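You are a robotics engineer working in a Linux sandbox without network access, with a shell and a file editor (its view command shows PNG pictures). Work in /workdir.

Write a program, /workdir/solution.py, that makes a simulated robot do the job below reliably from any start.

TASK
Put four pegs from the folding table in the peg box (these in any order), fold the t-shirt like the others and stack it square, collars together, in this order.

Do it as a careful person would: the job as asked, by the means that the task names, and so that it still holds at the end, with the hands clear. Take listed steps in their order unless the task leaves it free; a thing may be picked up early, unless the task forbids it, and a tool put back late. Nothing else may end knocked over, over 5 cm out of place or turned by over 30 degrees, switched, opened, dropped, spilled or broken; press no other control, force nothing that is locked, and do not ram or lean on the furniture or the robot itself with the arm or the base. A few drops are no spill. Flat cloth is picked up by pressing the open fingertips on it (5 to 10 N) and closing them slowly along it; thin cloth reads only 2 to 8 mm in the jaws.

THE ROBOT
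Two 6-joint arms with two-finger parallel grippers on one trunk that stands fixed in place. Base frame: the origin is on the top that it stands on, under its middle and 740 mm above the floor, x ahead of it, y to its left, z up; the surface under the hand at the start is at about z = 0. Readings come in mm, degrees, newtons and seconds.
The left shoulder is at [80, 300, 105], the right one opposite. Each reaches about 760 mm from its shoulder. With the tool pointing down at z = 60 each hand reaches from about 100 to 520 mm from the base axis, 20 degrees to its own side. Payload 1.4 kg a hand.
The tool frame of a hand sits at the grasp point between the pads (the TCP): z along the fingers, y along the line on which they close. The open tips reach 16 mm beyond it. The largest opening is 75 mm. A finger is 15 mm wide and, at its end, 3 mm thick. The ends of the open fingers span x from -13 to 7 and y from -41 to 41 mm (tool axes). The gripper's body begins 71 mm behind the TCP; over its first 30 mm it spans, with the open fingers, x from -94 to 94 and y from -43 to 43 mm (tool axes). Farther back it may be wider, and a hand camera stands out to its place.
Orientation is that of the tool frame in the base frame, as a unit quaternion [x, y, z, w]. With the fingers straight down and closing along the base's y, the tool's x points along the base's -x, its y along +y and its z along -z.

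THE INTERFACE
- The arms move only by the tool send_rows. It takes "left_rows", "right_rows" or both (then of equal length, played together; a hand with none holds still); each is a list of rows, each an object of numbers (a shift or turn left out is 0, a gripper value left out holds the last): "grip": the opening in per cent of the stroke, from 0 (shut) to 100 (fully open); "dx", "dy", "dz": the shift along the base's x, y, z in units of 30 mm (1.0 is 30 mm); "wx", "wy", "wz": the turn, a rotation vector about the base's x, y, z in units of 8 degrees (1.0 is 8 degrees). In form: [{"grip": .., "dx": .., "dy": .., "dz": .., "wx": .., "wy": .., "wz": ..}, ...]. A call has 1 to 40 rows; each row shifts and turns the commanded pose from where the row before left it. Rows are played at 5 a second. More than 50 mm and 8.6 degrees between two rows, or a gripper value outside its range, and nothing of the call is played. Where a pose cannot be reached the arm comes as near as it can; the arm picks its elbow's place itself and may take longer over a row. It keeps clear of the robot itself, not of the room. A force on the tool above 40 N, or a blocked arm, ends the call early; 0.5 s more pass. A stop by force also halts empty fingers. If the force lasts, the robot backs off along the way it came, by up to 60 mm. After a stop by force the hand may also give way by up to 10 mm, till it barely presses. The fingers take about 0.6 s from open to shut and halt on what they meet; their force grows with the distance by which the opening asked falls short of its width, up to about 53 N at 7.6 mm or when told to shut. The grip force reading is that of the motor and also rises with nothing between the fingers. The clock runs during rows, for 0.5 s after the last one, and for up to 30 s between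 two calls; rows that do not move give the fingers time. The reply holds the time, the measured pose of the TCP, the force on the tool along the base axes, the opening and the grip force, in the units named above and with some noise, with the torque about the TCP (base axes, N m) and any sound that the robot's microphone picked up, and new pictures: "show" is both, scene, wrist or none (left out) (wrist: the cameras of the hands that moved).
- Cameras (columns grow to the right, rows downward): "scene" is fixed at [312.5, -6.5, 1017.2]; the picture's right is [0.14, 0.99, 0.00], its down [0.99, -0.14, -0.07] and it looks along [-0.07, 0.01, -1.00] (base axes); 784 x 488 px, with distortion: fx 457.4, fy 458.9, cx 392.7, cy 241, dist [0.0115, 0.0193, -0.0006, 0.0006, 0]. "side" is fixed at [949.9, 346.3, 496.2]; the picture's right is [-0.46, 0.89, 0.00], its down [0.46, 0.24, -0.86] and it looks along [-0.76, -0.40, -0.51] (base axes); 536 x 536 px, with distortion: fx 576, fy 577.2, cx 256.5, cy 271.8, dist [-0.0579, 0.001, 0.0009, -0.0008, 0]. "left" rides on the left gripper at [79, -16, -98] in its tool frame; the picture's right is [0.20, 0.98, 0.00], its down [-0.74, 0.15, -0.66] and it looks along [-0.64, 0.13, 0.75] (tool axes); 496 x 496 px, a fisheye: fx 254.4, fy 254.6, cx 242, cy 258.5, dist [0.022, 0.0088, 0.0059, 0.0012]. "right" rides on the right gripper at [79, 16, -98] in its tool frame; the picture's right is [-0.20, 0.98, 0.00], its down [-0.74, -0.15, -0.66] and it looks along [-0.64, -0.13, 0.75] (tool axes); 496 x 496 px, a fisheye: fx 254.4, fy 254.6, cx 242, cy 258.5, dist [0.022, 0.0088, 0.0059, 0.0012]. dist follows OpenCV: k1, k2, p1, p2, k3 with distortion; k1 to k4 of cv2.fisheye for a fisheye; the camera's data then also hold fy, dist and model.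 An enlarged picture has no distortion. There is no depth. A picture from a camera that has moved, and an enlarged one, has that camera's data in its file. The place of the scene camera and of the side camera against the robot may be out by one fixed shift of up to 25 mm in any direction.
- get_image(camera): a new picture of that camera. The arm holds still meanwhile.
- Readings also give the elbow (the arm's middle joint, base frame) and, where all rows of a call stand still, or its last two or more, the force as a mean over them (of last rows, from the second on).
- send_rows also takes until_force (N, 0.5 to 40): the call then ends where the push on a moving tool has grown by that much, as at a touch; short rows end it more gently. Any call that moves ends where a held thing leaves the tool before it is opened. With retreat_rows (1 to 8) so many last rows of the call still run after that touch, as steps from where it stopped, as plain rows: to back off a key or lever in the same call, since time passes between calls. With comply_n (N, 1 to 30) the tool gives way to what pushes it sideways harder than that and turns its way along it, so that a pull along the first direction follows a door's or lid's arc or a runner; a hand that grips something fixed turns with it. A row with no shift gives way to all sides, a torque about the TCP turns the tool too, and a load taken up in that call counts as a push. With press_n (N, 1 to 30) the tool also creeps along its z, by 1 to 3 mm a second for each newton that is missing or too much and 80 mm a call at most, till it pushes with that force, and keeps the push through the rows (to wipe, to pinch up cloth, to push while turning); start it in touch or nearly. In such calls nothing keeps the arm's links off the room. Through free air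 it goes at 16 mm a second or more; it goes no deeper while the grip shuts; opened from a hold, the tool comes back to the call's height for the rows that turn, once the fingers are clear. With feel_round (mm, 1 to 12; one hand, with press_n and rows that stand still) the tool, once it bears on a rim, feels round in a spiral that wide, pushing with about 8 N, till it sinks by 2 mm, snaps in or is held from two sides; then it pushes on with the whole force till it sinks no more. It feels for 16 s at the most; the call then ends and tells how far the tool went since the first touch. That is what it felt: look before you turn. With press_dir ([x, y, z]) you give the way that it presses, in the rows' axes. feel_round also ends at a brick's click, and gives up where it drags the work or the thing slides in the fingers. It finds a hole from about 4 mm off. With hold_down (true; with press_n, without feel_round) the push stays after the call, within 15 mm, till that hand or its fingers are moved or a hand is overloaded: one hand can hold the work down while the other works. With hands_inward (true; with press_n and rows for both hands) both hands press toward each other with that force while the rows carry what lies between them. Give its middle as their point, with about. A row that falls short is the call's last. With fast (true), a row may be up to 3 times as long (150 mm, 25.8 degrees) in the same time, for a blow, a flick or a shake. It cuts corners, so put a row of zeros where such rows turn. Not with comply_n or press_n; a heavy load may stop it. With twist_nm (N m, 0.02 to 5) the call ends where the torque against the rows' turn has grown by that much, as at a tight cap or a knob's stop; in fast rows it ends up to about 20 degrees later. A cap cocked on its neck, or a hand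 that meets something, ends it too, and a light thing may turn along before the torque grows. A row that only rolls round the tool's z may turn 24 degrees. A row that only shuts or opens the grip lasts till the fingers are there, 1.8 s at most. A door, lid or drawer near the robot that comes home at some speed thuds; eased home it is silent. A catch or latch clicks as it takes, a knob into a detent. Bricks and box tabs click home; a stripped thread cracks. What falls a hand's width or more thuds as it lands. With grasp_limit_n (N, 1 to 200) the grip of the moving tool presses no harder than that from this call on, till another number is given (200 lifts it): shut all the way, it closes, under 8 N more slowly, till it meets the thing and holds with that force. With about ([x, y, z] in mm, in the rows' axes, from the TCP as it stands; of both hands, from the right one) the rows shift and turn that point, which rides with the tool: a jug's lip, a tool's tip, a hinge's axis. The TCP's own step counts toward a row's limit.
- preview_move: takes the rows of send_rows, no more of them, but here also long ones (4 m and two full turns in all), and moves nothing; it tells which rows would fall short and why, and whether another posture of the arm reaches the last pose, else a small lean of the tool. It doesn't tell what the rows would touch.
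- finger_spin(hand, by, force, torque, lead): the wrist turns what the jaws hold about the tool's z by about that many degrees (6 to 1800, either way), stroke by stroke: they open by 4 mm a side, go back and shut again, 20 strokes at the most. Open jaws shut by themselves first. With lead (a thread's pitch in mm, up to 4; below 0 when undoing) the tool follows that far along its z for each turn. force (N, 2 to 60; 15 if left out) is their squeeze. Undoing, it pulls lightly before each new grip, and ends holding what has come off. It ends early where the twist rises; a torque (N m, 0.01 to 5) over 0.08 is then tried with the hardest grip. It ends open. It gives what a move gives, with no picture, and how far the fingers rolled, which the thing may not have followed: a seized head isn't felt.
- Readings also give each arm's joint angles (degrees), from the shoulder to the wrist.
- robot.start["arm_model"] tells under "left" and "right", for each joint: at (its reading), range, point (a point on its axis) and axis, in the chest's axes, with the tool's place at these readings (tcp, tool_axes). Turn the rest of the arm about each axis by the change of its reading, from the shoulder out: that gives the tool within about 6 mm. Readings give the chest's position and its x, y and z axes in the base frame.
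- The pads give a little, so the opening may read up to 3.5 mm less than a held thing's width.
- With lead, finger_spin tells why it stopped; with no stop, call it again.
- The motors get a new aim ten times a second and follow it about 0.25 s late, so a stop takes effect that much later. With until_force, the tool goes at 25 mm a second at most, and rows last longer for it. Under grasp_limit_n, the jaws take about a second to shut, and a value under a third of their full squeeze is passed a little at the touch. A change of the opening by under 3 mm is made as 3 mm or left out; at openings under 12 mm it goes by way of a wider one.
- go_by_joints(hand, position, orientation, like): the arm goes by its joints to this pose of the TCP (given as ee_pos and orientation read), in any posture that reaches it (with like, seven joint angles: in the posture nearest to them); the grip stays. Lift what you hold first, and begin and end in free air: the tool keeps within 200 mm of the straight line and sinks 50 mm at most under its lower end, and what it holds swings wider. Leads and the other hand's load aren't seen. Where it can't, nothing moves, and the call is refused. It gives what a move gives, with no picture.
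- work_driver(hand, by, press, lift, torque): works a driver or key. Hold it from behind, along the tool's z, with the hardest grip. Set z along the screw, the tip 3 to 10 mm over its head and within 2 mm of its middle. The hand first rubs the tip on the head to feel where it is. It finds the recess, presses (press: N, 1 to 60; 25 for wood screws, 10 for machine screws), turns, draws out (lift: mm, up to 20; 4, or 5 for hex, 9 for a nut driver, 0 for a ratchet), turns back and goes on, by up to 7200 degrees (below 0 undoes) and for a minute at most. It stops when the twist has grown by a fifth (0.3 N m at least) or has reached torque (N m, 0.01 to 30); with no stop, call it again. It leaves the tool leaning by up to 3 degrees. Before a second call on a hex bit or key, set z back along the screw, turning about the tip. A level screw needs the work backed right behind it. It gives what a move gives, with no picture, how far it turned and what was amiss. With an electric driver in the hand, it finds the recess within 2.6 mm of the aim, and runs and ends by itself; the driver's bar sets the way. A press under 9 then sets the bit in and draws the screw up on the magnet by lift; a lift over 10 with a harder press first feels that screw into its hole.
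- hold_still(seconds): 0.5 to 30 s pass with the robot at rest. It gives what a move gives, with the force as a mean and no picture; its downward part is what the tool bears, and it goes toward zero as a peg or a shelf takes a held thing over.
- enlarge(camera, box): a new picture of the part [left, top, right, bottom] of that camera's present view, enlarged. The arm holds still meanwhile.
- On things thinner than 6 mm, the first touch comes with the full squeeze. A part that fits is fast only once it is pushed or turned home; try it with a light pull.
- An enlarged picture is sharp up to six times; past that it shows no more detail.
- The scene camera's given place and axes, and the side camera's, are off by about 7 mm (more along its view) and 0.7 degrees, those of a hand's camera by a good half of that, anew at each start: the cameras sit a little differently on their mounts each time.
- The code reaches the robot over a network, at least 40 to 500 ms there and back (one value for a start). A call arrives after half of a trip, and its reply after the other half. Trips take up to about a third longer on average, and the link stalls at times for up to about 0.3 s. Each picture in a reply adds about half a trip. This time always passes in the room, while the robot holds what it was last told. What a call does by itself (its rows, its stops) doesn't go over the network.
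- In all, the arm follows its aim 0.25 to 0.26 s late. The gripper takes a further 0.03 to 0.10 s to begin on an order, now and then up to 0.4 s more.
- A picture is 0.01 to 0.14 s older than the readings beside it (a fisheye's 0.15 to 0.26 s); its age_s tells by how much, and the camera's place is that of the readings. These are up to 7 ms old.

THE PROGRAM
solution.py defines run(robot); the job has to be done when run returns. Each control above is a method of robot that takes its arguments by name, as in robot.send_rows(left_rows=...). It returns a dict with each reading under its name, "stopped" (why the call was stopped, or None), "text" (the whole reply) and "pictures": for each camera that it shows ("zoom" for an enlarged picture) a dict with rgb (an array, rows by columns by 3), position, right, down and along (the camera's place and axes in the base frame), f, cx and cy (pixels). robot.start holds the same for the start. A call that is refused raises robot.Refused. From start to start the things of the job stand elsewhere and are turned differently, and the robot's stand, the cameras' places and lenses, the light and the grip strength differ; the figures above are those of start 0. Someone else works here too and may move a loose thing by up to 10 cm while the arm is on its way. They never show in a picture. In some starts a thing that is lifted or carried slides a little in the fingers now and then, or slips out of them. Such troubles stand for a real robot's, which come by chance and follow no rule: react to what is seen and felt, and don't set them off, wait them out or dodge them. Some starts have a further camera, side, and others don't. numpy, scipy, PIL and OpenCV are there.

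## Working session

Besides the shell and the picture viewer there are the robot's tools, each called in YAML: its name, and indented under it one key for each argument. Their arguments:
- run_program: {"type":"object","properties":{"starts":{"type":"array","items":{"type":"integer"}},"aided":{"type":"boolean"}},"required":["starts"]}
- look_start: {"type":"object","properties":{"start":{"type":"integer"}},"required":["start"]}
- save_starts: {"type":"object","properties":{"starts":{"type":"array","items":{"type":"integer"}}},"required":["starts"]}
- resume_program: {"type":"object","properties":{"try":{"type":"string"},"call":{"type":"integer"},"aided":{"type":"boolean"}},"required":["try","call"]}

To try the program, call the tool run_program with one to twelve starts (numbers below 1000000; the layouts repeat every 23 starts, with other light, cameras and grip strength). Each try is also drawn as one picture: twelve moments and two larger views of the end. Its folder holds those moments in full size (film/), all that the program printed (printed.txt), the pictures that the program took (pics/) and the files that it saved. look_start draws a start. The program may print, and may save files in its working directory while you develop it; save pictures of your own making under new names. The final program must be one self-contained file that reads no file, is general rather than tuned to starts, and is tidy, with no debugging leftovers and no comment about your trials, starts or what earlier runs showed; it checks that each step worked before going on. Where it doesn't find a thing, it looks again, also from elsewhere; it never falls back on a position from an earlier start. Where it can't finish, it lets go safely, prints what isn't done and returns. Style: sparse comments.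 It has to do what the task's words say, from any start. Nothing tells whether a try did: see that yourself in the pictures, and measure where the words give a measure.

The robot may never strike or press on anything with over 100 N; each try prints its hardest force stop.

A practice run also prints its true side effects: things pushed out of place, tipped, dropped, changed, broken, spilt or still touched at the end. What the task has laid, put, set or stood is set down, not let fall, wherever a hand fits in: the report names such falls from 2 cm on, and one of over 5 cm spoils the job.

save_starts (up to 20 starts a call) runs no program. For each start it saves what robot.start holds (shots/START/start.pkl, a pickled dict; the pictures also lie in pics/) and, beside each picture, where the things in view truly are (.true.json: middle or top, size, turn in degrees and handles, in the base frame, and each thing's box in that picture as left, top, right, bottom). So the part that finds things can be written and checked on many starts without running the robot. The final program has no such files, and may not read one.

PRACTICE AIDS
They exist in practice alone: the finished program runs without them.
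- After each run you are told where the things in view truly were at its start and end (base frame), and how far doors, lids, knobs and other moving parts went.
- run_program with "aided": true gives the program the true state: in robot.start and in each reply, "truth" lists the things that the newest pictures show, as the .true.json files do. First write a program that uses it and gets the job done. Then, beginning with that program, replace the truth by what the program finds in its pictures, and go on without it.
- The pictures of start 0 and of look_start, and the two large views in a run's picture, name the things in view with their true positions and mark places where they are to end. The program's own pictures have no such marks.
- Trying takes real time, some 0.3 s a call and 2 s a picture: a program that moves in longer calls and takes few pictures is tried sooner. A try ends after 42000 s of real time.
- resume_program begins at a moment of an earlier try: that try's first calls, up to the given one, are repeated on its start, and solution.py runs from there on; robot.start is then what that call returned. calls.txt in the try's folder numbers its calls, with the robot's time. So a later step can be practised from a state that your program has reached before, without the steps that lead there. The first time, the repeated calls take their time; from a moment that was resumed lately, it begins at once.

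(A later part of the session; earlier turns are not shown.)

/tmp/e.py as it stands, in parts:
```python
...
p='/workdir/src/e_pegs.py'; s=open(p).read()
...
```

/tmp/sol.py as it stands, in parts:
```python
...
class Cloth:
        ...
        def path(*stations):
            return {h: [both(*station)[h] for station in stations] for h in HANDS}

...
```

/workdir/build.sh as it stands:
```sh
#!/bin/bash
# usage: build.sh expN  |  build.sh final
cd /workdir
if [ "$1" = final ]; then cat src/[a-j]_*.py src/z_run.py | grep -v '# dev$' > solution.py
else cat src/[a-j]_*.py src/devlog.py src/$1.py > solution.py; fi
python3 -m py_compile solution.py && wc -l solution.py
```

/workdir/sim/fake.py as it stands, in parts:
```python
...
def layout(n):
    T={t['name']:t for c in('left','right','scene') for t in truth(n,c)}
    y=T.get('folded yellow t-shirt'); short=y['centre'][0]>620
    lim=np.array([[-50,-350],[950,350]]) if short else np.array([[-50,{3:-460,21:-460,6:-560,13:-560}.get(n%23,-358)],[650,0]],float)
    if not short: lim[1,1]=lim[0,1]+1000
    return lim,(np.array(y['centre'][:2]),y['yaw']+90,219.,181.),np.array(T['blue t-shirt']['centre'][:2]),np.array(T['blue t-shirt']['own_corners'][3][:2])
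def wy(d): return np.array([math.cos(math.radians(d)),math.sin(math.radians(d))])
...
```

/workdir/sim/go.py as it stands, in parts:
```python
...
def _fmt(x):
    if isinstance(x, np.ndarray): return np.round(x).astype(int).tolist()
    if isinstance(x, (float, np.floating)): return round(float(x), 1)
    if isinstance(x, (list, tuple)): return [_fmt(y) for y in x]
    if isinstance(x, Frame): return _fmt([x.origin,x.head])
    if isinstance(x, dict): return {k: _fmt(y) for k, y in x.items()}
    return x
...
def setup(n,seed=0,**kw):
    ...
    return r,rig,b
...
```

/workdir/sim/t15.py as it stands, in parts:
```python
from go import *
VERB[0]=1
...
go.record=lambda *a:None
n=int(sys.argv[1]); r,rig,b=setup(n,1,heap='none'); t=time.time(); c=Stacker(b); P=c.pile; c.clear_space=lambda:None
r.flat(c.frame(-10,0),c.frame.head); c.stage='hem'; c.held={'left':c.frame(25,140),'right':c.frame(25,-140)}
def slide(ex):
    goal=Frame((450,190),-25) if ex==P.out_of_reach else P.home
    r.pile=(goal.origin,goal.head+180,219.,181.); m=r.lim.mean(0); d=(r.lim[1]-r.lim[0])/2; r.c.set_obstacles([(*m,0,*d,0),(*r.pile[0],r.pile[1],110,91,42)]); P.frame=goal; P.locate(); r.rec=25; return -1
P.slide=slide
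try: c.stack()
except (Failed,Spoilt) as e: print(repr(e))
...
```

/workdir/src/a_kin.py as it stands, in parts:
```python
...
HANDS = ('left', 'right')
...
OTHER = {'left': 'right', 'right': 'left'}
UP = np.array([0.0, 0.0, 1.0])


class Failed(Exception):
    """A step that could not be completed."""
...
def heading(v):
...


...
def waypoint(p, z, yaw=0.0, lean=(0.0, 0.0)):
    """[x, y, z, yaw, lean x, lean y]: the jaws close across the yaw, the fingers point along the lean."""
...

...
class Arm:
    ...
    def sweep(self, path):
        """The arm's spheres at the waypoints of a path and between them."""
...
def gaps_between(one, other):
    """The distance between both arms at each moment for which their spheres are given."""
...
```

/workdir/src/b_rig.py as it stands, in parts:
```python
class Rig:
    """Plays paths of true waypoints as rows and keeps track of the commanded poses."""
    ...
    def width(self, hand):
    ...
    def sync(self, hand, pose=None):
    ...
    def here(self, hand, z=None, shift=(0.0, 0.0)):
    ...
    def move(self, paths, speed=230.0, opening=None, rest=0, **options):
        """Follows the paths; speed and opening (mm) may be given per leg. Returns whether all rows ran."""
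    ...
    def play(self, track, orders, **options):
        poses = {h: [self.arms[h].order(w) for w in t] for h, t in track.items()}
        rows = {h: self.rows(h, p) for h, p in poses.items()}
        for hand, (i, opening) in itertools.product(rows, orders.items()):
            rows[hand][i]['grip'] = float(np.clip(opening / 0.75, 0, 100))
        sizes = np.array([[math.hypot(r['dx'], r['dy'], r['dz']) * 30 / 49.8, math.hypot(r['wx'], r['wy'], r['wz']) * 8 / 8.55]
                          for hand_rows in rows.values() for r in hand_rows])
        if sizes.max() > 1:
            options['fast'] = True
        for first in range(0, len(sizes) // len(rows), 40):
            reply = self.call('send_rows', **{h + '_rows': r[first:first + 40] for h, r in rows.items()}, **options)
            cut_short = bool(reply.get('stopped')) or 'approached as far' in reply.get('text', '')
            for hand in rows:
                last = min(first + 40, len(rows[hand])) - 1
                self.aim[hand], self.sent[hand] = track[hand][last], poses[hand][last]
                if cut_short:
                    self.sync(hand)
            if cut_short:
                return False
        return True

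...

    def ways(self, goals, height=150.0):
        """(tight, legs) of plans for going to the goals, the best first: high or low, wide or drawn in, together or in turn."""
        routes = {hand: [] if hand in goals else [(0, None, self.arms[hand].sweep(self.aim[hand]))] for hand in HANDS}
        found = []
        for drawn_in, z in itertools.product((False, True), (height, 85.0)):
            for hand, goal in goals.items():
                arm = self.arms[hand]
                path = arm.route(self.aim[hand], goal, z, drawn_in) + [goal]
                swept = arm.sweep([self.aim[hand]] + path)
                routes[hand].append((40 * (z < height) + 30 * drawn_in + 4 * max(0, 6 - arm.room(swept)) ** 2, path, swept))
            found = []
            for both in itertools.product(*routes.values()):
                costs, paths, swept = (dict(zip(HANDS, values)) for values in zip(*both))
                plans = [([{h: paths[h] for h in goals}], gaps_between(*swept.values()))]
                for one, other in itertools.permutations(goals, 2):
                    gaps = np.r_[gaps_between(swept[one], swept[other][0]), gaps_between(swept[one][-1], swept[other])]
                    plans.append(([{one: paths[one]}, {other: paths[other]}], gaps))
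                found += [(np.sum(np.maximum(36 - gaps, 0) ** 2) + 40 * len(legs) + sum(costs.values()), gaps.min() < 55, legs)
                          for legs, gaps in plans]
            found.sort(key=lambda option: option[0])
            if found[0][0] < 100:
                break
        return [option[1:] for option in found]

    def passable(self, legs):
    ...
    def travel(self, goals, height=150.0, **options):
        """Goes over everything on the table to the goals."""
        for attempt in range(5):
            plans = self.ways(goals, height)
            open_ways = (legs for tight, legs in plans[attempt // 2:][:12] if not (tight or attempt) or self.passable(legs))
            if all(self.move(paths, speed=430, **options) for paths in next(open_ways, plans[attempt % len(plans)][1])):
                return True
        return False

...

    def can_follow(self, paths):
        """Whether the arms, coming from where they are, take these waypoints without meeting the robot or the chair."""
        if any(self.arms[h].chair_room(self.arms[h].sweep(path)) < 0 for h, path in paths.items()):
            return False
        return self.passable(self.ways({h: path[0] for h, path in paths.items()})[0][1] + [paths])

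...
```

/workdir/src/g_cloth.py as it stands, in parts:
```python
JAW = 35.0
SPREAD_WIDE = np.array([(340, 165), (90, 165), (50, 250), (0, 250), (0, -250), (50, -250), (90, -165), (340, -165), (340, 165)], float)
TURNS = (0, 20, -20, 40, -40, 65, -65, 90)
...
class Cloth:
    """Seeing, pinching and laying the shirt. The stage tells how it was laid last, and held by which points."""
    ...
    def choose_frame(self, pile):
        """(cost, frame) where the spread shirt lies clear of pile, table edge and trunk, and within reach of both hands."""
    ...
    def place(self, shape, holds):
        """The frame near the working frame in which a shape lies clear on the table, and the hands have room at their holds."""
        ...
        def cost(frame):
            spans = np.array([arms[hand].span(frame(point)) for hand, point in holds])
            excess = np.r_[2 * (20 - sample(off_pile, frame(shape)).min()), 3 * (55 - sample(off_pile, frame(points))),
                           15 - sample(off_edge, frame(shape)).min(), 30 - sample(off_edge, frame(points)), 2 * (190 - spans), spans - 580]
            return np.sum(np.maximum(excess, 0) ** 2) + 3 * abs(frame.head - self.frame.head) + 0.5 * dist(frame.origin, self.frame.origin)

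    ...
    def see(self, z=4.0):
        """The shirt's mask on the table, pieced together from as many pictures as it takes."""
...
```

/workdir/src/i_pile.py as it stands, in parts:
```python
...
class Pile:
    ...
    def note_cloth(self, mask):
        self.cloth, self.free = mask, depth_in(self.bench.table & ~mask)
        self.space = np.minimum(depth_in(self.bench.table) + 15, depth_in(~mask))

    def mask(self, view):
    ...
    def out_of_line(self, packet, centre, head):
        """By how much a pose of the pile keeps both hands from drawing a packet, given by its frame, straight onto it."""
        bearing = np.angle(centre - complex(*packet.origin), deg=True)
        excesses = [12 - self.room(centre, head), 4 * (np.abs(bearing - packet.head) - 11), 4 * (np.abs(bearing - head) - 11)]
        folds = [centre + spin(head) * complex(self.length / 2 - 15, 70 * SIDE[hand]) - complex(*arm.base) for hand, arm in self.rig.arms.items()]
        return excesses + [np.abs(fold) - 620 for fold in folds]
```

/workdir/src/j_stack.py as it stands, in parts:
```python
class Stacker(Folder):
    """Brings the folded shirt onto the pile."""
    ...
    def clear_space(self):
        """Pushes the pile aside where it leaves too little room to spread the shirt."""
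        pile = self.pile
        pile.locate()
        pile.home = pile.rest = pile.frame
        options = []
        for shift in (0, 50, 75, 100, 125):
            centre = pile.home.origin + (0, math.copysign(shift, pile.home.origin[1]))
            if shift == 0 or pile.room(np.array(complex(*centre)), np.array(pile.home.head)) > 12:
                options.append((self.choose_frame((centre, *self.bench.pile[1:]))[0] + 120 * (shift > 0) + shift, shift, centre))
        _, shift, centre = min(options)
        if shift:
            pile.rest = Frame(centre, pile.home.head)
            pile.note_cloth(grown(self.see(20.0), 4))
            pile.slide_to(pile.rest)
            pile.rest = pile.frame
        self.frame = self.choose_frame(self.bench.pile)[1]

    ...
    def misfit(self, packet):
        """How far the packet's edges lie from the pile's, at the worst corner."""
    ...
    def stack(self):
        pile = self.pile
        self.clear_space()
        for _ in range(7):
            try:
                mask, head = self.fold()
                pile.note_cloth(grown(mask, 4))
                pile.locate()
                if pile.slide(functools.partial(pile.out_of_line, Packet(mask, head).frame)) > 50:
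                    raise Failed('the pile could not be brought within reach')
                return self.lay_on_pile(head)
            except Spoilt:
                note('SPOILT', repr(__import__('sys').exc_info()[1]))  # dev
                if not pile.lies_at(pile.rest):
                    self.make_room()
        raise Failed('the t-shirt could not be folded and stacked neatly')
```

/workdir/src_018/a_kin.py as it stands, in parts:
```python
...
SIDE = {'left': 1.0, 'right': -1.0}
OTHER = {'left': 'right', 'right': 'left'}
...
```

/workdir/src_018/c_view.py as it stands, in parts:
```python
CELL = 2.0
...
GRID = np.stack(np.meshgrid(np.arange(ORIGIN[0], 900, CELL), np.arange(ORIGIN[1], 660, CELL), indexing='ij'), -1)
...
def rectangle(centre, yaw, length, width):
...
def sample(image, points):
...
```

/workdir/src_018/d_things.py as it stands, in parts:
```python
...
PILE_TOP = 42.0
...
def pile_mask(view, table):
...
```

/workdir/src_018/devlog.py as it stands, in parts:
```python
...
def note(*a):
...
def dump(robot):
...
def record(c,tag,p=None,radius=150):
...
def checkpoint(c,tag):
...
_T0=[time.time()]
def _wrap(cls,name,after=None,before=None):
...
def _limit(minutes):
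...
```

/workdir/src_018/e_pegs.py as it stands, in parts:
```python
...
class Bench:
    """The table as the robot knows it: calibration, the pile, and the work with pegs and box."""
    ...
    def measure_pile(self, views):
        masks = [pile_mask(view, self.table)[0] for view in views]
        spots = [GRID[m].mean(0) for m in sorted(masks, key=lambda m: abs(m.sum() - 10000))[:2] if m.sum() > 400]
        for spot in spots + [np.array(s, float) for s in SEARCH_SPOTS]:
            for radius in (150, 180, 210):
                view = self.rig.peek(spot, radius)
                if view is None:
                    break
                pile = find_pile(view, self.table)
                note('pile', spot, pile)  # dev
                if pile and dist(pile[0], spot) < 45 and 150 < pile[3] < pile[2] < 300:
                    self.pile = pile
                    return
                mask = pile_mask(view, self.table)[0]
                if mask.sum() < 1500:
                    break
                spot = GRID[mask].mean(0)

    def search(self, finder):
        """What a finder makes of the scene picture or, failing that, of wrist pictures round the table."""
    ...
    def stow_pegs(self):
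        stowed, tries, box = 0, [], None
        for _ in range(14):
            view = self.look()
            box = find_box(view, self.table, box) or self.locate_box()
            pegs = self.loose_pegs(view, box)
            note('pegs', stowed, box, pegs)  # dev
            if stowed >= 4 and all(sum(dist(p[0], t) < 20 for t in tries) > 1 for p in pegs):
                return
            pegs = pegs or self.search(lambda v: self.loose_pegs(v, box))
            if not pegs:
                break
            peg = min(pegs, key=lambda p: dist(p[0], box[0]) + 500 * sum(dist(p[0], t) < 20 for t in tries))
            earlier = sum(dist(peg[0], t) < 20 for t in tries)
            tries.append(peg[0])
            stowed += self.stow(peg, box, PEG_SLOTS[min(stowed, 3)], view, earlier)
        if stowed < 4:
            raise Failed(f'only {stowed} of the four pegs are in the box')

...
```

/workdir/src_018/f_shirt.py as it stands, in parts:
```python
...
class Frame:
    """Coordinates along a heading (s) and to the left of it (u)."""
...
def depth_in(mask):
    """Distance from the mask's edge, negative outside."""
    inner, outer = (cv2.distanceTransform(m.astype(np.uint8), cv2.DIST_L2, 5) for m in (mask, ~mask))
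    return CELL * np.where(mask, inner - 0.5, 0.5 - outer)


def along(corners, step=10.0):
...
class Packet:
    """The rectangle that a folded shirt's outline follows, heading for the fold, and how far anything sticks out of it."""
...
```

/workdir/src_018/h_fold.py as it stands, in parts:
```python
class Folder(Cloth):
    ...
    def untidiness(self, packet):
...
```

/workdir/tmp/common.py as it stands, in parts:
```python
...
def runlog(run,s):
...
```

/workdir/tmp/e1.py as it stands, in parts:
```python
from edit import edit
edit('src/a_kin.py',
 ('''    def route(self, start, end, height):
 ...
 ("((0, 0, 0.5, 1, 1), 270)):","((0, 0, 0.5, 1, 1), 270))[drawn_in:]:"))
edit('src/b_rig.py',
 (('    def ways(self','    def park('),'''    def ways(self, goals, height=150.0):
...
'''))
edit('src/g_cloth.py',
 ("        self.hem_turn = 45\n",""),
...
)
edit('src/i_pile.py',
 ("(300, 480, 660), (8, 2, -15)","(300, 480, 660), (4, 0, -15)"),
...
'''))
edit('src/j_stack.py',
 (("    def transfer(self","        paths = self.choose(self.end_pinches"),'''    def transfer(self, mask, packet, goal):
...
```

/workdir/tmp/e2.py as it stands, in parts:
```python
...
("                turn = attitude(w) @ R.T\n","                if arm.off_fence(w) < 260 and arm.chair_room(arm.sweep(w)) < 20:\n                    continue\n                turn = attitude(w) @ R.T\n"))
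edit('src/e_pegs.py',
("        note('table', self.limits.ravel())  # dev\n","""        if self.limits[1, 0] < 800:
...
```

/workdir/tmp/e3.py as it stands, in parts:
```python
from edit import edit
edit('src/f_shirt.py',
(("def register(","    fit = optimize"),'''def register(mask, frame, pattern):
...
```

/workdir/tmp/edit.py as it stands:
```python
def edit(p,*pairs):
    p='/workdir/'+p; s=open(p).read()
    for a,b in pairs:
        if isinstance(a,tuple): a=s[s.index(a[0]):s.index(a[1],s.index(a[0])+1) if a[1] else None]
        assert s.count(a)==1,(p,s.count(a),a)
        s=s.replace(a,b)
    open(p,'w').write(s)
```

```bash
cd /workdir; cat > src/z_run.py <<'E'


def run(robot):
    rig = Rig(robot)
    bench = Bench(rig)
    undone = []

    def attempt(step, what):
        try:
            step()
            return True
        except (Failed, robot.Refused, *MISREADINGS) as trouble:
            note('FAILED', what, __import__('traceback').format_exc()[-700:])  # dev
            undone.append(f'{what} ({trouble})')
            with contextlib.suppress(robot.Refused):
                rig.put_down()
            return False

    if (attempt(bench.survey, 'pegs and t-shirt') and attempt(bench.stow_pegs, 'pegs and t-shirt')
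            and attempt(bench.clear_box, 't-shirt')):
        stacker = Stacker(bench)
        stacked = attempt(stacker.stack, 't-shirt')
        if attempt(stacker.pile.go_home, 'putting the pile back') and stacked:
            attempt(stacker.inspect, 't-shirt')
    attempt(bench.restore_box, 'putting the box back')
    attempt(rig.park, 'moving the hands clear')
    print('Not done: ' + '; '.join(undone) if undone else 'Done.')
E
cat > src/exp12.py <<'E'

_wrap(Cloth,'open_further',before=_limit(125))
_wrap(Stacker,'clear_space',lambda c,r:checkpoint(c,'heap'))
_wrap(Stacker,'inspect',before=lambda c:(record(c,'final',c.pile.frame.origin),checkpoint(c,'final')))
_run=run
def run(robot):
    _T0[0]=time.time()
    try: _run(robot); note('END',time.time()-_T0[0])
    except Exception as e:
        import traceback; note(traceback.format_exc()); print(repr(e)[:100])
    finally: dump(robot)
E
sed -i 's#else cat src/\[a-j\]_\*.py src/devlog.py#else cat src/[a-j]_*.py src/z_run.py src/devlog.py#' build.sh
python3 - <<'E'
import sys; sys.path.insert(0,'tmp')
from edit import edit
edit('src/a_kin.py',("UP = np.array([0.0, 0.0, 1.0])\n","UP = np.array([0.0, 0.0, 1.0])\nMISREADINGS = (ArithmeticError, LookupError, TypeError, ValueError, cv2.error)\n"))
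edit('src/f_shirt.py',("    return CELL * np.where(mask, inner - 0.5, 0.5 - outer)","    return CELL * np.clip(np.where(mask, inner - 0.5, 0.5 - outer), -999, 999)"))
edit('src/b_rig.py',("    def can_follow(",'''    def put_down(self):
        """Lowers whatever a hand still holds, and lets go of it."""
        for hand in HANDS:
            self.sync(hand)
            if 0.4 < self.width(hand) < 20:
                self.move({hand: self.here(hand, 18)}, speed=100, until_force=12)
                self.move({hand: [self.here(hand), self.here(hand, 120)]}, speed=100, opening=[30, None])

    def can_follow('''))
edit('src/i_pile.py',("np.minimum(depth_in(self.bench.table) + 15, depth_in(~mask))","depth_in((self.bench.table | np.roll(self.bench.table, 22, 0)) & ~mask)"),
 ("excesses = [12 - self.room","excesses = [17 - self.room"))
edit('src/e_pegs.py',("""            if not pegs:
                break
""","""            if not pegs:
                if stowed < 4:
                    print(f'Only {stowed} pegs were seen going into the box, but no other is left on the table.')
                return
"""),
 ("                mask = pile_mask(view, self.table)[0]\n                if mask.sum() < 1500:\n                    break\n                spot = GRID[mask].mean(0)\n",
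  "                mask = pile_mask(view, self.table)[0]\n                if mask.sum() < 1500:\n                    break\n                spot = GRID[mask].mean(0)\n        raise Failed('the pile of folded shirts was not found')\n"))
edit('src/j_stack.py',("            except Spoilt:\n","            except (Spoilt, *MISREADINGS):\n"),
 ("        raise Failed('the t-shirt could not be folded and stacked neatly')\n",'''        raise Failed('the t-shirt could not be folded and stacked neatly')

    def inspect(self):
        packet = Packet(self.see(PILE_TOP + 6), self.pile.frame.head)
        note('inspect', self.untidiness(packet), self.misfit(packet))  # dev
        if max(self.untidiness(packet), self.misfit(packet) - 20) > 8:
            raise Failed('the t-shirt does not lie square on the pile')
'''),
 ("        self.frame = self.choose_frame(self.bench.pile)[1]","        self.frame = self.laid = self.choose_frame(self.bench.pile)[1]"))
edit('sim/fake.py',("    if not short: lim[1,1]=lim[0,1]+1000\n","    if not short: lim[1,1]=lim[0,1]+1000; lim[:,0]+={7:-46,18:-102,20:-102}.get(n%23,0); lim[:,1]+={7:-50}.get(n%23,0)\n"))
edit('sim/t15.py',("goal=Frame((450,190),-25) if ex==P.out_of_reach else P.home","goal=Frame((480,35),0) if isinstance(ex,functools.partial) else P.home"))
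E
cd sim; (timeout 500 python3 -u t13.py "(7,18,20)" 2 > ../tmp/o1.txt 2>&1 &); timeout 560 python3 -u t15.py 0 2>&1 | cut -c1-200 | tail -30; cat ../tmp/o1.txt | cut -c1-220
```

```text
place [[190, -15], -5] 31.6
stage line False
place [[240, 41], -5] 56.2
try 21.1 [18.3, 2.8]
lay 425.7 0 435
stage diagonal False
hem [20.2, [357, -114], -251.9, 296.6]
place [[240, 41], -5] 56.2
try 13.2 [2.4, 10.7]
lay 389.3 0 435
stage sleeves False
hem [14.7, [245, 35], -5.1, 335.3]
try 25.9 [25.9]
place [[147, 9], -5] 7.5
stage line False
place [[240, 41], -5] 56.2
try 5.9 [3.3, 2.6]
lay 341.2 0 435
stage diagonal False
hem [23.3, [217, 103], 11.9, 243.2]
place [[240, 41], -5] 56.2
try 5.2 [2.1, 3.1]
lay 284.2 0 435
stage sleeves False
hem [14.5, [224, 44], -7.0, 330.4]
spoilt the tip is out of reach
stage heap False
lobe [244, 208] 9.0
try 2.5 [2.5]
place [[160, -13], -5] 18.1
7 c72 -1 [511   1   7] -12 [-4  0 -3] fails 0 [[[132, 0], 0] 0.0] l90/25/7 l270/55/16 l270/145/-21 l270/145/0 l270/95/0 | r90/145/0 r90/55/0 l90/145/0 l90/95/-14 l0/25/-3 28s
7 c84 -1 [515  28  -3] 16 [33 19  1] fails 1 [[[132, 0], 0] 0.0] l270/55/16 l270/145/0 l270/145/0 l270/95/0 | r90/145/21 r90/145/-21 l90/145/-21 l0/55/16 25s
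18 c62 -3 [447  40   6] -5 [15  2  9] fails 0 [[[108, 0], 0] 1286.3] l270/145/21 l270/145/-21 l270/145/21 r90/55/-8 | r90/145/21 r90/95/-14 l180/25/3 l90/145/-21 l90/25/3 36s
18 c64 -14 [447  26  -1] 1 [10 13  8] fails 0 [[[108, 0], 0] 1286.3] l270/95/14 l270/25/7 l270/145/0 l270/55/-16 l270/55/-16 | r90/95/28 r90/95/0 l90/95/-28 l90/95/0 35s
20 c81 -5 [459  20   1] -3 [ -3 -19   5] fails 0 [[[108, 0], 0] 1286.3] l270/145/21 r0/55/8 l270/95/28 l270/145/-21 | r90/95/14 r90/145/0 l90/95/-14 30s
20 c83 -3 [453  -1  -3] -11 [-3 -8  4] fails 0 [[[108, 0], 0] 1286.3] l270/55/16 l270/145/21 l270/145/-21 l270/95/-14 r90/55/8 | r90/145/21 r90/95/0 l90/145/-21 31s
```

```bash
cd /workdir/sim; sed -i 's/^try: c.stack()/def stop(m): raise Failed("respread")\nc.open_further=stop; c.lay_line=lambda *a:stop(0); c.patience=0\ntry: c.stack()/' t15.py; (timeout 500 python3 -u t15.py 4 2>&1 | cut -c1-200 | head -30 > ../tmp/o1.txt &) ; timeout 500 python3 -u t15.py 0 2>&1 | cut -c1-200 | head -30; sleep 20; cat ../tmp/o1.txt
```

```text
frame [132, 10] -5 18.3
stage hem False
open [3, -16, 34] [89, 13] -4.8
hem [3.5, [125, 8], -4.1, 304.8]
try 4.5 [2.1, 2.5]
lay 262.8 25 525
stage hem False
open [4, 0, 34] [121, 11] -4.4
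hem [5.1, [158, 13], -5.4, 299.3]
try 4.4 [2.0, 2.4]
lay 262.9 25 525
stage hem False
open [10, 22, 35] [121, 14] -5.4
try 36.6 [6.6, 22.6]
turned {'left': [-5, 1, 0], 'right': [5, -1, 0]}
left folded [[121, 14], -5.3] [-3, -7, -8, -9, -7]
expect the left side is not folded straight -11.1
try 15.5 [3.0, 4.6]
turned {'right': [-4, 0, 0], 'left': [4, 0, 0]}
strip [[548, -26], -5.4] 397.8 [83, 83, 84, 84, 84] [-84, -83, -83, -84, -84]
expect the sides are not folded straight -4.1
try 57.4 [25.2, 32.1]
turned {'left': [0, 0, 0], 'right': [0, 0, 0]}
packet [[183, 7], -5.1] [231, 196] 3.5 0.9 [0, -1, 1]
expect the collar is not folded over straight -13.4
pile at [454, 347] 174.0 220.1 183.8 [[452, 347], -6.0]
packet [[183, 7], -5.1] [231, 196] 3.5 0.9 [0, -1, 1]
pile at [481, 35] 179.8 220.1 183.9 [[480, 35], 0]
packet [[183, 7], -5.1] [231, 196] 3.5 0.9 [0, -1, 1]
try 34.2 [10.0, 24.2]
frame [140, -10] 0 47.8
stage hem False
open [4, -17, 33] [97, -10] 0.0
hem [3.1, [132, -12], 0.8, 304.0]
try 4.5 [2.3, 2.2]
lay 262.1 25 525
stage hem False
open [7, 12, 35] [128, -9] -0.2
hem [5.5, [164, -4], -0.8, 296.0]
try 4.4 [2.2, 2.2]
lay 259.7 25 525
stage hem False
open [8, 19, 34] [127, -13] 1.0
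try 25.6 [6.7, 11.8]
turned {'left': [-5, 0, 0], 'right': [5, 0, 0]}
left folded [[127, -13], 1.1] [-4, -6, -7, -9, -6]
expect the left side is not folded straight -11.0
try 25.6 [3.0, 22.7]
turned {'right': [-10, -1, 0], 'left': [10, 1, 0]}
strip [[558, -8], 0.7] 403.1 [89, 89, 88, 87, 87] [-89, -87, -88, -87, -85]
expect the sides are not folded straight -9.1
try 58.7 [25.1, 25.5]
turned {'left': [0, 0, 0], 'right': [0, 0, 0]}
packet [[191, -15], 0.6] [228, 196] 10.5 0.9 [0, -1, 2]
expect the collar is not folded over straight -14.4
pile at [682, -122] 69.8 220.3 183.8 [[681, -121], -110.0]
packet [[191, -15], 0.6] [228, 196] 10.5 0.9 [0, -1, 2]
pile at [481, 34] 180.0 220.0 182.0 [[480, 35], 0]
packet [[191, -15], 0.6] [228, 196] 10.5 0.9 [0, -1, 2]
try 34.3 [10.0, 24.3]
```

```bash
cd /workdir/sim; sed -i 's/^r.flat(c.frame(-10,0)/go.flaws=lambda *a:np.zeros(3)\nr.flat(c.frame(20,0)/' t15.py; timeout 500 python3 -u t15.py 0 2>&1 | cut -c1-200 | tail -8; ls ../tmp/*.png
```

```text
packet [[176, 11], -4.3] [244, 208] 3.7 0.9 [-2, -1, 2]
try 34.2 [10.0, 24.2]
laid {'left': [0, 0, 0], 'right': [0, 0, 0]}
packet [[479, 33], -2.1] [241, 209] 13.1 0.9 [-3, -3, 6]
on pile [-3, -1] -1.9 4.3 19.6
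expect the t-shirt does not lie square on the pile -1.7
pile at [479, 39] 178.3 246.7 224.8 [[481, 35], -0.2]
real 58
../tmp/a.png
../tmp/a2.png
../tmp/a8.png
../tmp/b.png
../tmp/m0.png
../tmp/m12.png
../tmp/m18.png
../tmp/m6.png
../tmp/s1.png
../tmp/s2.png
../tmp/t0.png
../tmp/t12.png
```

View /workdir/tmp/b.png

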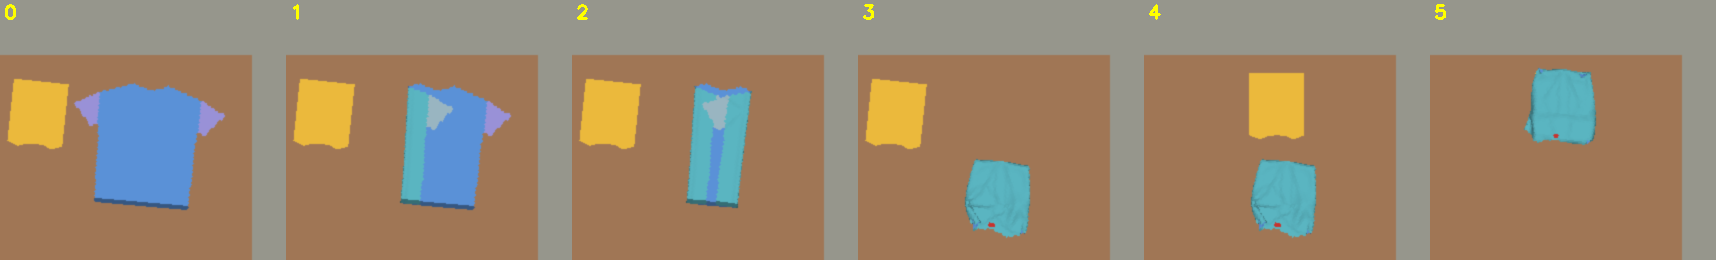

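```bash
cd /workdir/sim; cat > t17.py <<'E'
from go import *
import common
for n in (0,1,3,6,13,18,21,4,8,22):
    r,rig,b=setup(n,1,heap='none')
    if n in(3,6,13,21): b.pile=(np.array([b.pile[0][0],{3:345,6:330,13:310,21:325}[n]]),*b.pile[1:])
    if n==6 or n==13: pass
    c=Cloth(b); t=time.time()
    f=c.place(along(SPREAD_WIDE, 40), [(h, (s, u * SIDE[h])) for h in HANDS for s, u in ((0, 235), (325, 140))]); out=[_fmt(c.frame),'wide',_fmt(f),_fmt(LOG[-1][2]),f'{time.time()-t:.1f}s']
    for hand,side in itertools.product(HANDS,HANDS):
        start, end = np.array([(55, -190), (345, 235)] if hand == side else [(345, -220), (95, 210)]) * (1, SIDE[side])
        line = rectangle((start + end) / 2, heading(end - start), 320, 130)
        e=c.place(along(line[[0, 1, 2, 3, 0]], 40), [(hand, end), (side, end), (OTHER[side], start)])([start, end]); out+=[hand[0]+side[0],str(_fmt(e)).replace(' ',''),round(LOG[-1][2])]
    print(n,*out)
for s,call in((87,170),(90,177),(73,180),(70,179)):
    st,L=common.runlog('018',s); e=next(e for e in L if e[0]=='send_rows' and e[2]['call']==call)
    for h in HANDS: rig.arms[h].errors=e[2]['errors'][h]; rig.sync(h,e[2]['reading'][h])
    t=time.time(); W=rig.ways({h: waypoint((112, 590 * SIDE[h]), 200, 80 * SIDE[h]) for h in HANDS}); print(s,f'{time.time()-t:.1f}s')
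    for tight,legs in W[:3]:
        cur={h:rig.aim[h] for h in HANDS}; gs=[]
        for leg in legs:
            sw={h:rig.arms[h].sweep([cur[h]]+leg.get(h,[])) for h in HANDS}; gs.append(np.minimum(gaps_between(*sw.values()),99).round().astype(int).tolist()[:7]); cur.update({h:p[-1] for h,p in leg.items()})
        print('  ',tight,[{h[0]:_fmt(p[1][:3]) for h,p in leg.items()} for leg in legs],gs)
E
timeout 500 python3 -u t17.py
```

```text
Traceback (most recent call last):
  File "/workdir/sim/t17.py", line 8, in <module>
    f=c.place(along(SPREAD_WIDE, 40), [(h, (s, u * SIDE[h])) for h in HANDS for s, u in ((0, 235), (325, 140))]); out=[_fmt(c.frame),'wide',_fmt(f),_fmt(LOG[-1][2]),f'{time.time()-t:.1f}s']
                                                                                                                       ^^^^
NameError: name '_fmt' is not defined
```

```bash
cd /workdir/sim; sed -i 's/^import common/import common\nfrom go import _fmt/' t17.py; timeout 500 python3 -u t17.py
```

```text
0 [[132, 10], -5] wide [[240, 41], -5] 56.2 1.3s ll [[228,-209],[554,189]] 32 lr [[523,177],[236,-230]] 18 rl [[457,-239],[245,211]] 0 rr [[218,193],[470,-255]] 7
1 [[132, 0], 0] wide [[252, 0], 0] 60.0 1.3s ll [[202,-170],[492,255]] 12 lr [[477,220],[227,-210]] 0 rl [[477,-220],[227,210]] 0 rr [[202,170],[492,-255]] 12
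3 [[132, 10], -5] wide [[265, -22], -5] 69.3 1.7s ll [[202,-167],[528,231]] 18 lr [[512,218],[225,-189]] 12 rl [[457,-239],[245,211]] 0 rr [[218,193],[470,-255]] 7
6 [[132, 10], -5] wide [[246, -60], 1] 85.1 1.3s ll [[230,-189],[556,209]] 30 lr [[525,196],[238,-210]] 15 rl [[457,-239],[245,211]] 0 rr [[218,193],[470,-255]] 7
13 [[132, 0], -5] wide [[246, -70], 1] 85.1 1.5s ll [[217,-178],[543,220]] 25 lr [[525,186],[238,-220]] 15 rl [[425,-267],[213,184]] 18 rr [[218,183],[470,-265]] 7
18 [[108, 0], 0] wide [[168, -120], 18] 1109.1 1.3s ll [[208,-170],[498,255]] 25 lr [[468,240],[218,-190]] 12 rl [[468,-240],[218,190]] 12 rr [[178,150],[468,-275]] 21
21 [[132, 0], -5] wide [[255, 29], -5] 63.2 1.6s ll [[230,-199],[556,199]] 30 lr [[525,186],[238,-220]] 15 rl [[457,-249],[245,201]] 0 rr [[218,183],[470,-265]] 7
4 [[140, -10], 0] wide [[170, -110], 18] 1246.7 1.8s ll [[210,-180],[500,245]] 12 lr [[485,210],[235,-220]] 0 rl [[485,-230],[235,200]] 0 rr [[210,180],[500,-245]] 8
8 [[124, 10], -5] wide [[222, -79], 7] 382.1 1.5s ll [[181,-146],[507,253]] 21 lr [[504,218],[217,-189]] 12 rl [[449,-239],[237,211]] 0 rr [[209,173],[460,-275]] 12
22 [[108, 0], 0] wide [[198, -100], 18] 321.5 1.6s ll [[178,-150],[468,275]] 21 lr [[468,240],[218,-190]] 12 rl [[468,-240],[218,190]] 12 rr [[178,150],[468,-275]] 21
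87 0.2s
   True [{'l': [494, 200, 162]}, {'r': [304, -84, 162]}] [[4, -4, 18, 62, 99, 99, 99], [99, 99, 99, 99, 99, 99, 99]]
   True [{'l': [494, 200, 162]}, {'r': [304, -84, 114]}] [[4, -4, 18, 62, 99, 99, 99], [99, 99, 99, 99, 99, 99, 99]]
   True [{'l': [494, 200, 114]}, {'r': [304, -84, 162]}] [[4, 4, 3, 70, 99, 99, 99], [99, 99, 99, 99, 99, 99, 99]]
90 0.2s
   True [{'l': [503, 240, 114]}, {'r': [349, -127, 162]}] [[23, 22, 22, 76, 99, 99, 99], [99, 99, 99, 99, 99, 99, 99]]
   True [{'l': [503, 240, 114]}, {'r': [162, -50, 150]}] [[23, 22, 22, 76, 99, 99, 99], [99, 99, 99, 99, 99, 99, 99]]
   True [{'l': [503, 240, 114]}, {'r': [349, -127, 114]}] [[23, 22, 22, 76, 99, 99, 99], [99, 99, 99, 99, 99, 99, 99]]
73 0.2s
   True [{'l': [512, 261, 162]}, {'r': [339, -111, 162]}] [[32, 29, 49, 86, 99, 99, 99], [99, 99, 99, 99, 99, 99, 99]]
   True [{'l': [512, 261, 114]}, {'r': [339, -111, 162]}] [[32, 33, 30, 90, 99, 99, 99], [99, 99, 99, 99, 99, 99, 99]]
   True [{'l': [512, 261, 162]}, {'r': [143, -43, 150]}] [[32, 29, 49, 86, 99, 99, 99], [99, 99, 99, 99, 99, 99, 99]]
70 0.2s
   True [{'r': [479, -238, 162]}, {'l': [340, 103, 162]}] [[20, 18, 33, 65, 99, 99, 99], [99, 99, 99, 99, 99, 99, 99]]
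   True [{'r': [479, -238, 162]}, {'l': [137, 41, 150]}] [[20, 18, 33, 65, 99, 99, 99], [99, 99, 99, 99, 99, 99, 99]]
   True [{'r': [479, -238, 162]}, {'l': [340, 103, 114]}] [[20, 18, 33, 65, 99, 99, 99], [99, 99, 99, 99, 99, 99, 99]]
```

```bash
cd /workdir; python3 - <<'E'
import sys; sys.path.insert(0,'tmp')
from edit import edit
edit('src/g_cloth.py',("np.array([(340, 165), (90, 165), (50, 250), (0, 250), (0, -250), (50, -250), (90, -165), (340, -165), (340, 165)], float)","np.array([(320, 160), (90, 160), (50, 250), (0, 250), (0, -250), (50, -250), (90, -160), (320, -160), (320, 160)], float)"),
("30 - sample(off_edge, frame(points))","1.6 * (32 - sample(off_edge, frame(points)))"),("(0, 235), (325, 140)","(0, 235), (295, 135)"))
edit('src/b_rig.py',("        return [option[1:] for option in found]\n","""        beginnings = {}
        for _, tight, legs in found:
            beginnings.setdefault(tuple(map(id, legs[0].values())), (tight, legs))
        return list(beginnings.values())
"""),("def ways(self, goals, height=150.0):","def ways(self, goals, height=150.0, low=85.0):"),("(False, True), (height, 85.0))","(False, True), (height, low))"),
("            plans = self.ways(goals, height)\n            open_ways = (legs for tight, legs in plans[attempt // 2:][:12]","            plans = self.ways(goals, height, 85.0 if attempt < 2 else 65.0)\n            open_ways = (legs for tight, legs in plans[attempt // 3:][:16]"),
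("        found = []\n        for drawn_in","        for drawn_in"))
edit('sim/t17.py',("(325, 140)","(295, 135)"))
E
cd sim; timeout 500 python3 -u t17.py | cut -c1-120; cat t9.py | head -20; cat t8.py | head -20
```

```text
0 [[132, 10], -5] wide [[240, 41], -5] 56.2 1.7s ll [[228,-209],[554,189]] 32 lr [[523,177],[236,-230]] 18 rl [[457,-239
1 [[132, 0], 0] wide [[252, 0], 0] 60.0 1.5s ll [[202,-170],[492,255]] 12 lr [[477,220],[227,-210]] 0 rl [[477,-220],[22
3 [[132, 10], -5] wide [[265, -22], -5] 69.3 1.6s ll [[202,-167],[528,231]] 18 lr [[512,218],[225,-189]] 12 rl [[457,-23
6 [[132, 10], -5] wide [[246, -60], 1] 85.1 1.5s ll [[230,-189],[556,209]] 30 lr [[525,196],[238,-210]] 15 rl [[457,-239
13 [[132, 0], -5] wide [[246, -70], 1] 85.1 2.0s ll [[217,-178],[543,220]] 25 lr [[525,186],[238,-220]] 15 rl [[425,-267
18 [[108, 0], 0] wide [[198, -100], 12] 316.8 1.6s ll [[208,-170],[498,255]] 25 lr [[468,240],[218,-190]] 12 rl [[468,-2
21 [[132, 0], -5] wide [[255, 29], -5] 63.2 1.8s ll [[230,-199],[556,199]] 30 lr [[525,186],[238,-220]] 15 rl [[457,-249
4 [[140, -10], 0] wide [[245, 50], -6] 78.5 1.5s ll [[210,-180],[500,245]] 12 lr [[485,210],[235,-220]] 0 rl [[485,-230]
8 [[124, 10], -5] wide [[234, 61], -5] 60.5 1.4s ll [[181,-146],[507,253]] 21 lr [[504,218],[217,-189]] 12 rl [[449,-239
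22 [[108, 0], 0] wide [[228, 60], -6] 128.5 1.5s ll [[178,-150],[468,275]] 21 lr [[468,240],[218,-190]] 12 rl [[468,-240
87 0.3s
   True [{'l': [494, 200, 162]}, {'r': [304, -84, 162]}] [[4, -4, 18, 62, 99, 99, 99], [99, 99, 99, 99, 99, 99, 99]]
   True [{'l': [494, 200, 114]}, {'r': [304, -84, 162]}] [[4, 4, 3, 70, 99, 99, 99], [99, 99, 99, 99, 99, 99, 99]]
   True [{'l': [254, 113, 85]}, {'r': [304, -84, 162]}] [[4, 4, 3, 2, -3, 57, 99], [99, 99, 99, 99, 99, 99, 99]]
90 0.2s
   True [{'l': [503, 240, 114]}, {'r': [349, -127, 162]}] [[23, 22, 22, 76, 99, 99, 99], [99, 99, 99, 99, 99, 99, 99]]
   True [{'l': [503, 240, 114], 'r': [349, -127, 114]}] [[23, 21, 19, 83, 99, 99, 99]]
   True [{'r': [162, -50, 85]}, {'l': [503, 240, 162]}] [[23, 21, 19, 40, 69, 99, 99], [99, 99, 99, 99, 99, 99, 99]]
73 0.3s
   True [{'l': [512, 261, 162]}, {'r': [339, -111, 162]}] [[32, 29, 49, 86, 99, 99, 99], [99, 99, 99, 99, 99, 99, 99]]
   True [{'l': [512, 261, 114]}, {'r': [339, -111, 162]}] [[32, 33, 30, 90, 99, 99, 99], [99, 99, 99, 99, 99, 99, 99]]
   True [{'l': [512, 261, 162], 'r': [339, -111, 114]}] [[32, 7, 10, 64, 99, 99, 99]]
70 0.3s
   True [{'r': [479, -238, 162]}, {'l': [340, 103, 162]}] [[20, 18, 33, 65, 99, 99, 99], [99, 99, 99, 99, 99, 99, 99]]
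   True [{'r': [479, -238, 114]}, {'l': [340, 103, 162]}] [[20, 21, 18, 69, 99, 99, 99], [99, 99, 99, 99, 99, 99, 99]]
   True [{'l': [137, 41, 85], 'r': [479, -238, 162]}] [[20, -4, -5, 71, 99, 99, 99]]
from go import *
VERB[0]=1
n=int(sys.argv[1]); r,rig,b=setup(n,1,heap='none'); t=time.time(); c=Stacker(b); c.snap=lambda:None
r.flat(c.frame(25,0),c.frame.head); c.stage='hem'; c.style=dict(corner=int(sys.argv[2]),end=eval(sys.argv[3]),sweep=20)
try:
    mask,strip,wide=c.fold_sides()
    P=c.pile; P.cloth=grown(mask,4); goal=c.landing()
    r.pile=(goal.origin,goal.head+180,219.,181.); m=r.lim.mean(0); d=(r.lim[1]-r.lim[0])/2; r.c.set_obstacles([(*m,0,*d,0),(*r.pile[0],r.pile[1],110,91,42)]); P.frame=goal; P.locate()
    r.rec=20; c.fold_onto(mask,strip); rig.park(); FILM.append(r.overview(260))
except (Failed,Spoilt) as e: print(repr(e))
print('real',round(time.time()-t)); sheet(FILM,7,'/workdir/tmp/b.png')
if r.film: film(r,side=True,cols=8)
from go import *
n=int(sys.argv[1]); VERB[0]=1
r,rig,b=setup(n,1,heap=None); c=Stacker(b); P=c.pile; r.flat(c.frame.origin,c.frame.head); mask,strip,long=c.fold_sides(); c.fold_end(mask,strip,1,long-P.length)
mask=c.see(); pk,long,wide=c.packet(mask,strip.head); print(pk.origin,pk.head,long,wide); P.cloth=grown(mask,10); P.locate(); opts=c.end_pinches(mask,pk,1)
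t=time.time(); goal=c.landing(opts,pk,long,wide); print('landing',goal.origin,goal.head,time.time()-t)
def setpile():
    centre,psi=P.frame.origin,P.frame.head+180
    r.pile=(np.array(centre,float),psi,219.,181.); m=r.lim.mean(0); d=(r.lim[1]-r.lim[0])/2; r.c.set_obstacles([(*m,0,*d,0),(*centre,psi,110,91,42)])
loc=P.locate; P.locate=lambda:(setpile(),loc()); t=time.time()
print(P.slide(goal,25),time.time()-t); ims=[r.overview(400)]
c.transfer(opts,pk,long,P.frame,PILE_TOP,True); r.hold_still(.5); ims.append(r.overview(400)); P.top=62; P.cloth[:]=False; P.locate(); P.locate=lambda:None
if n in(4,8,10,11,19,22): print(P.slide(Frame(P.home.origin-(90,0),P.home.head),30))
print(P.slide(P.home,25,(1,0))); sheet(ims,2,path=f'/workdir/tmp/a{n}.png')
```

```bash
cd /workdir; python3 - <<'E'
import sys; sys.path.insert(0,'tmp')
from edit import edit
edit('src/exp12.py',("    _T0[0]=time.time()\n","    _T0[0]=time.time(); note('BEGIN',time.strftime('%H:%M:%S',time.gmtime()))\n    if robot.start['time']>1: return print(time.strftime('%H:%M:%S',time.gmtime()))\n"))
E
./build.sh exp12; rm -rf src_019; cp -r src src_019; python3 -m pyflakes solution.py 2>/dev/null | head; du -sh runs; df -h /workdir | tail -1
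```

```text
2198 solution.py
2.5G	runs
/dev/vda        252G  4.3G   77G   6% /
```

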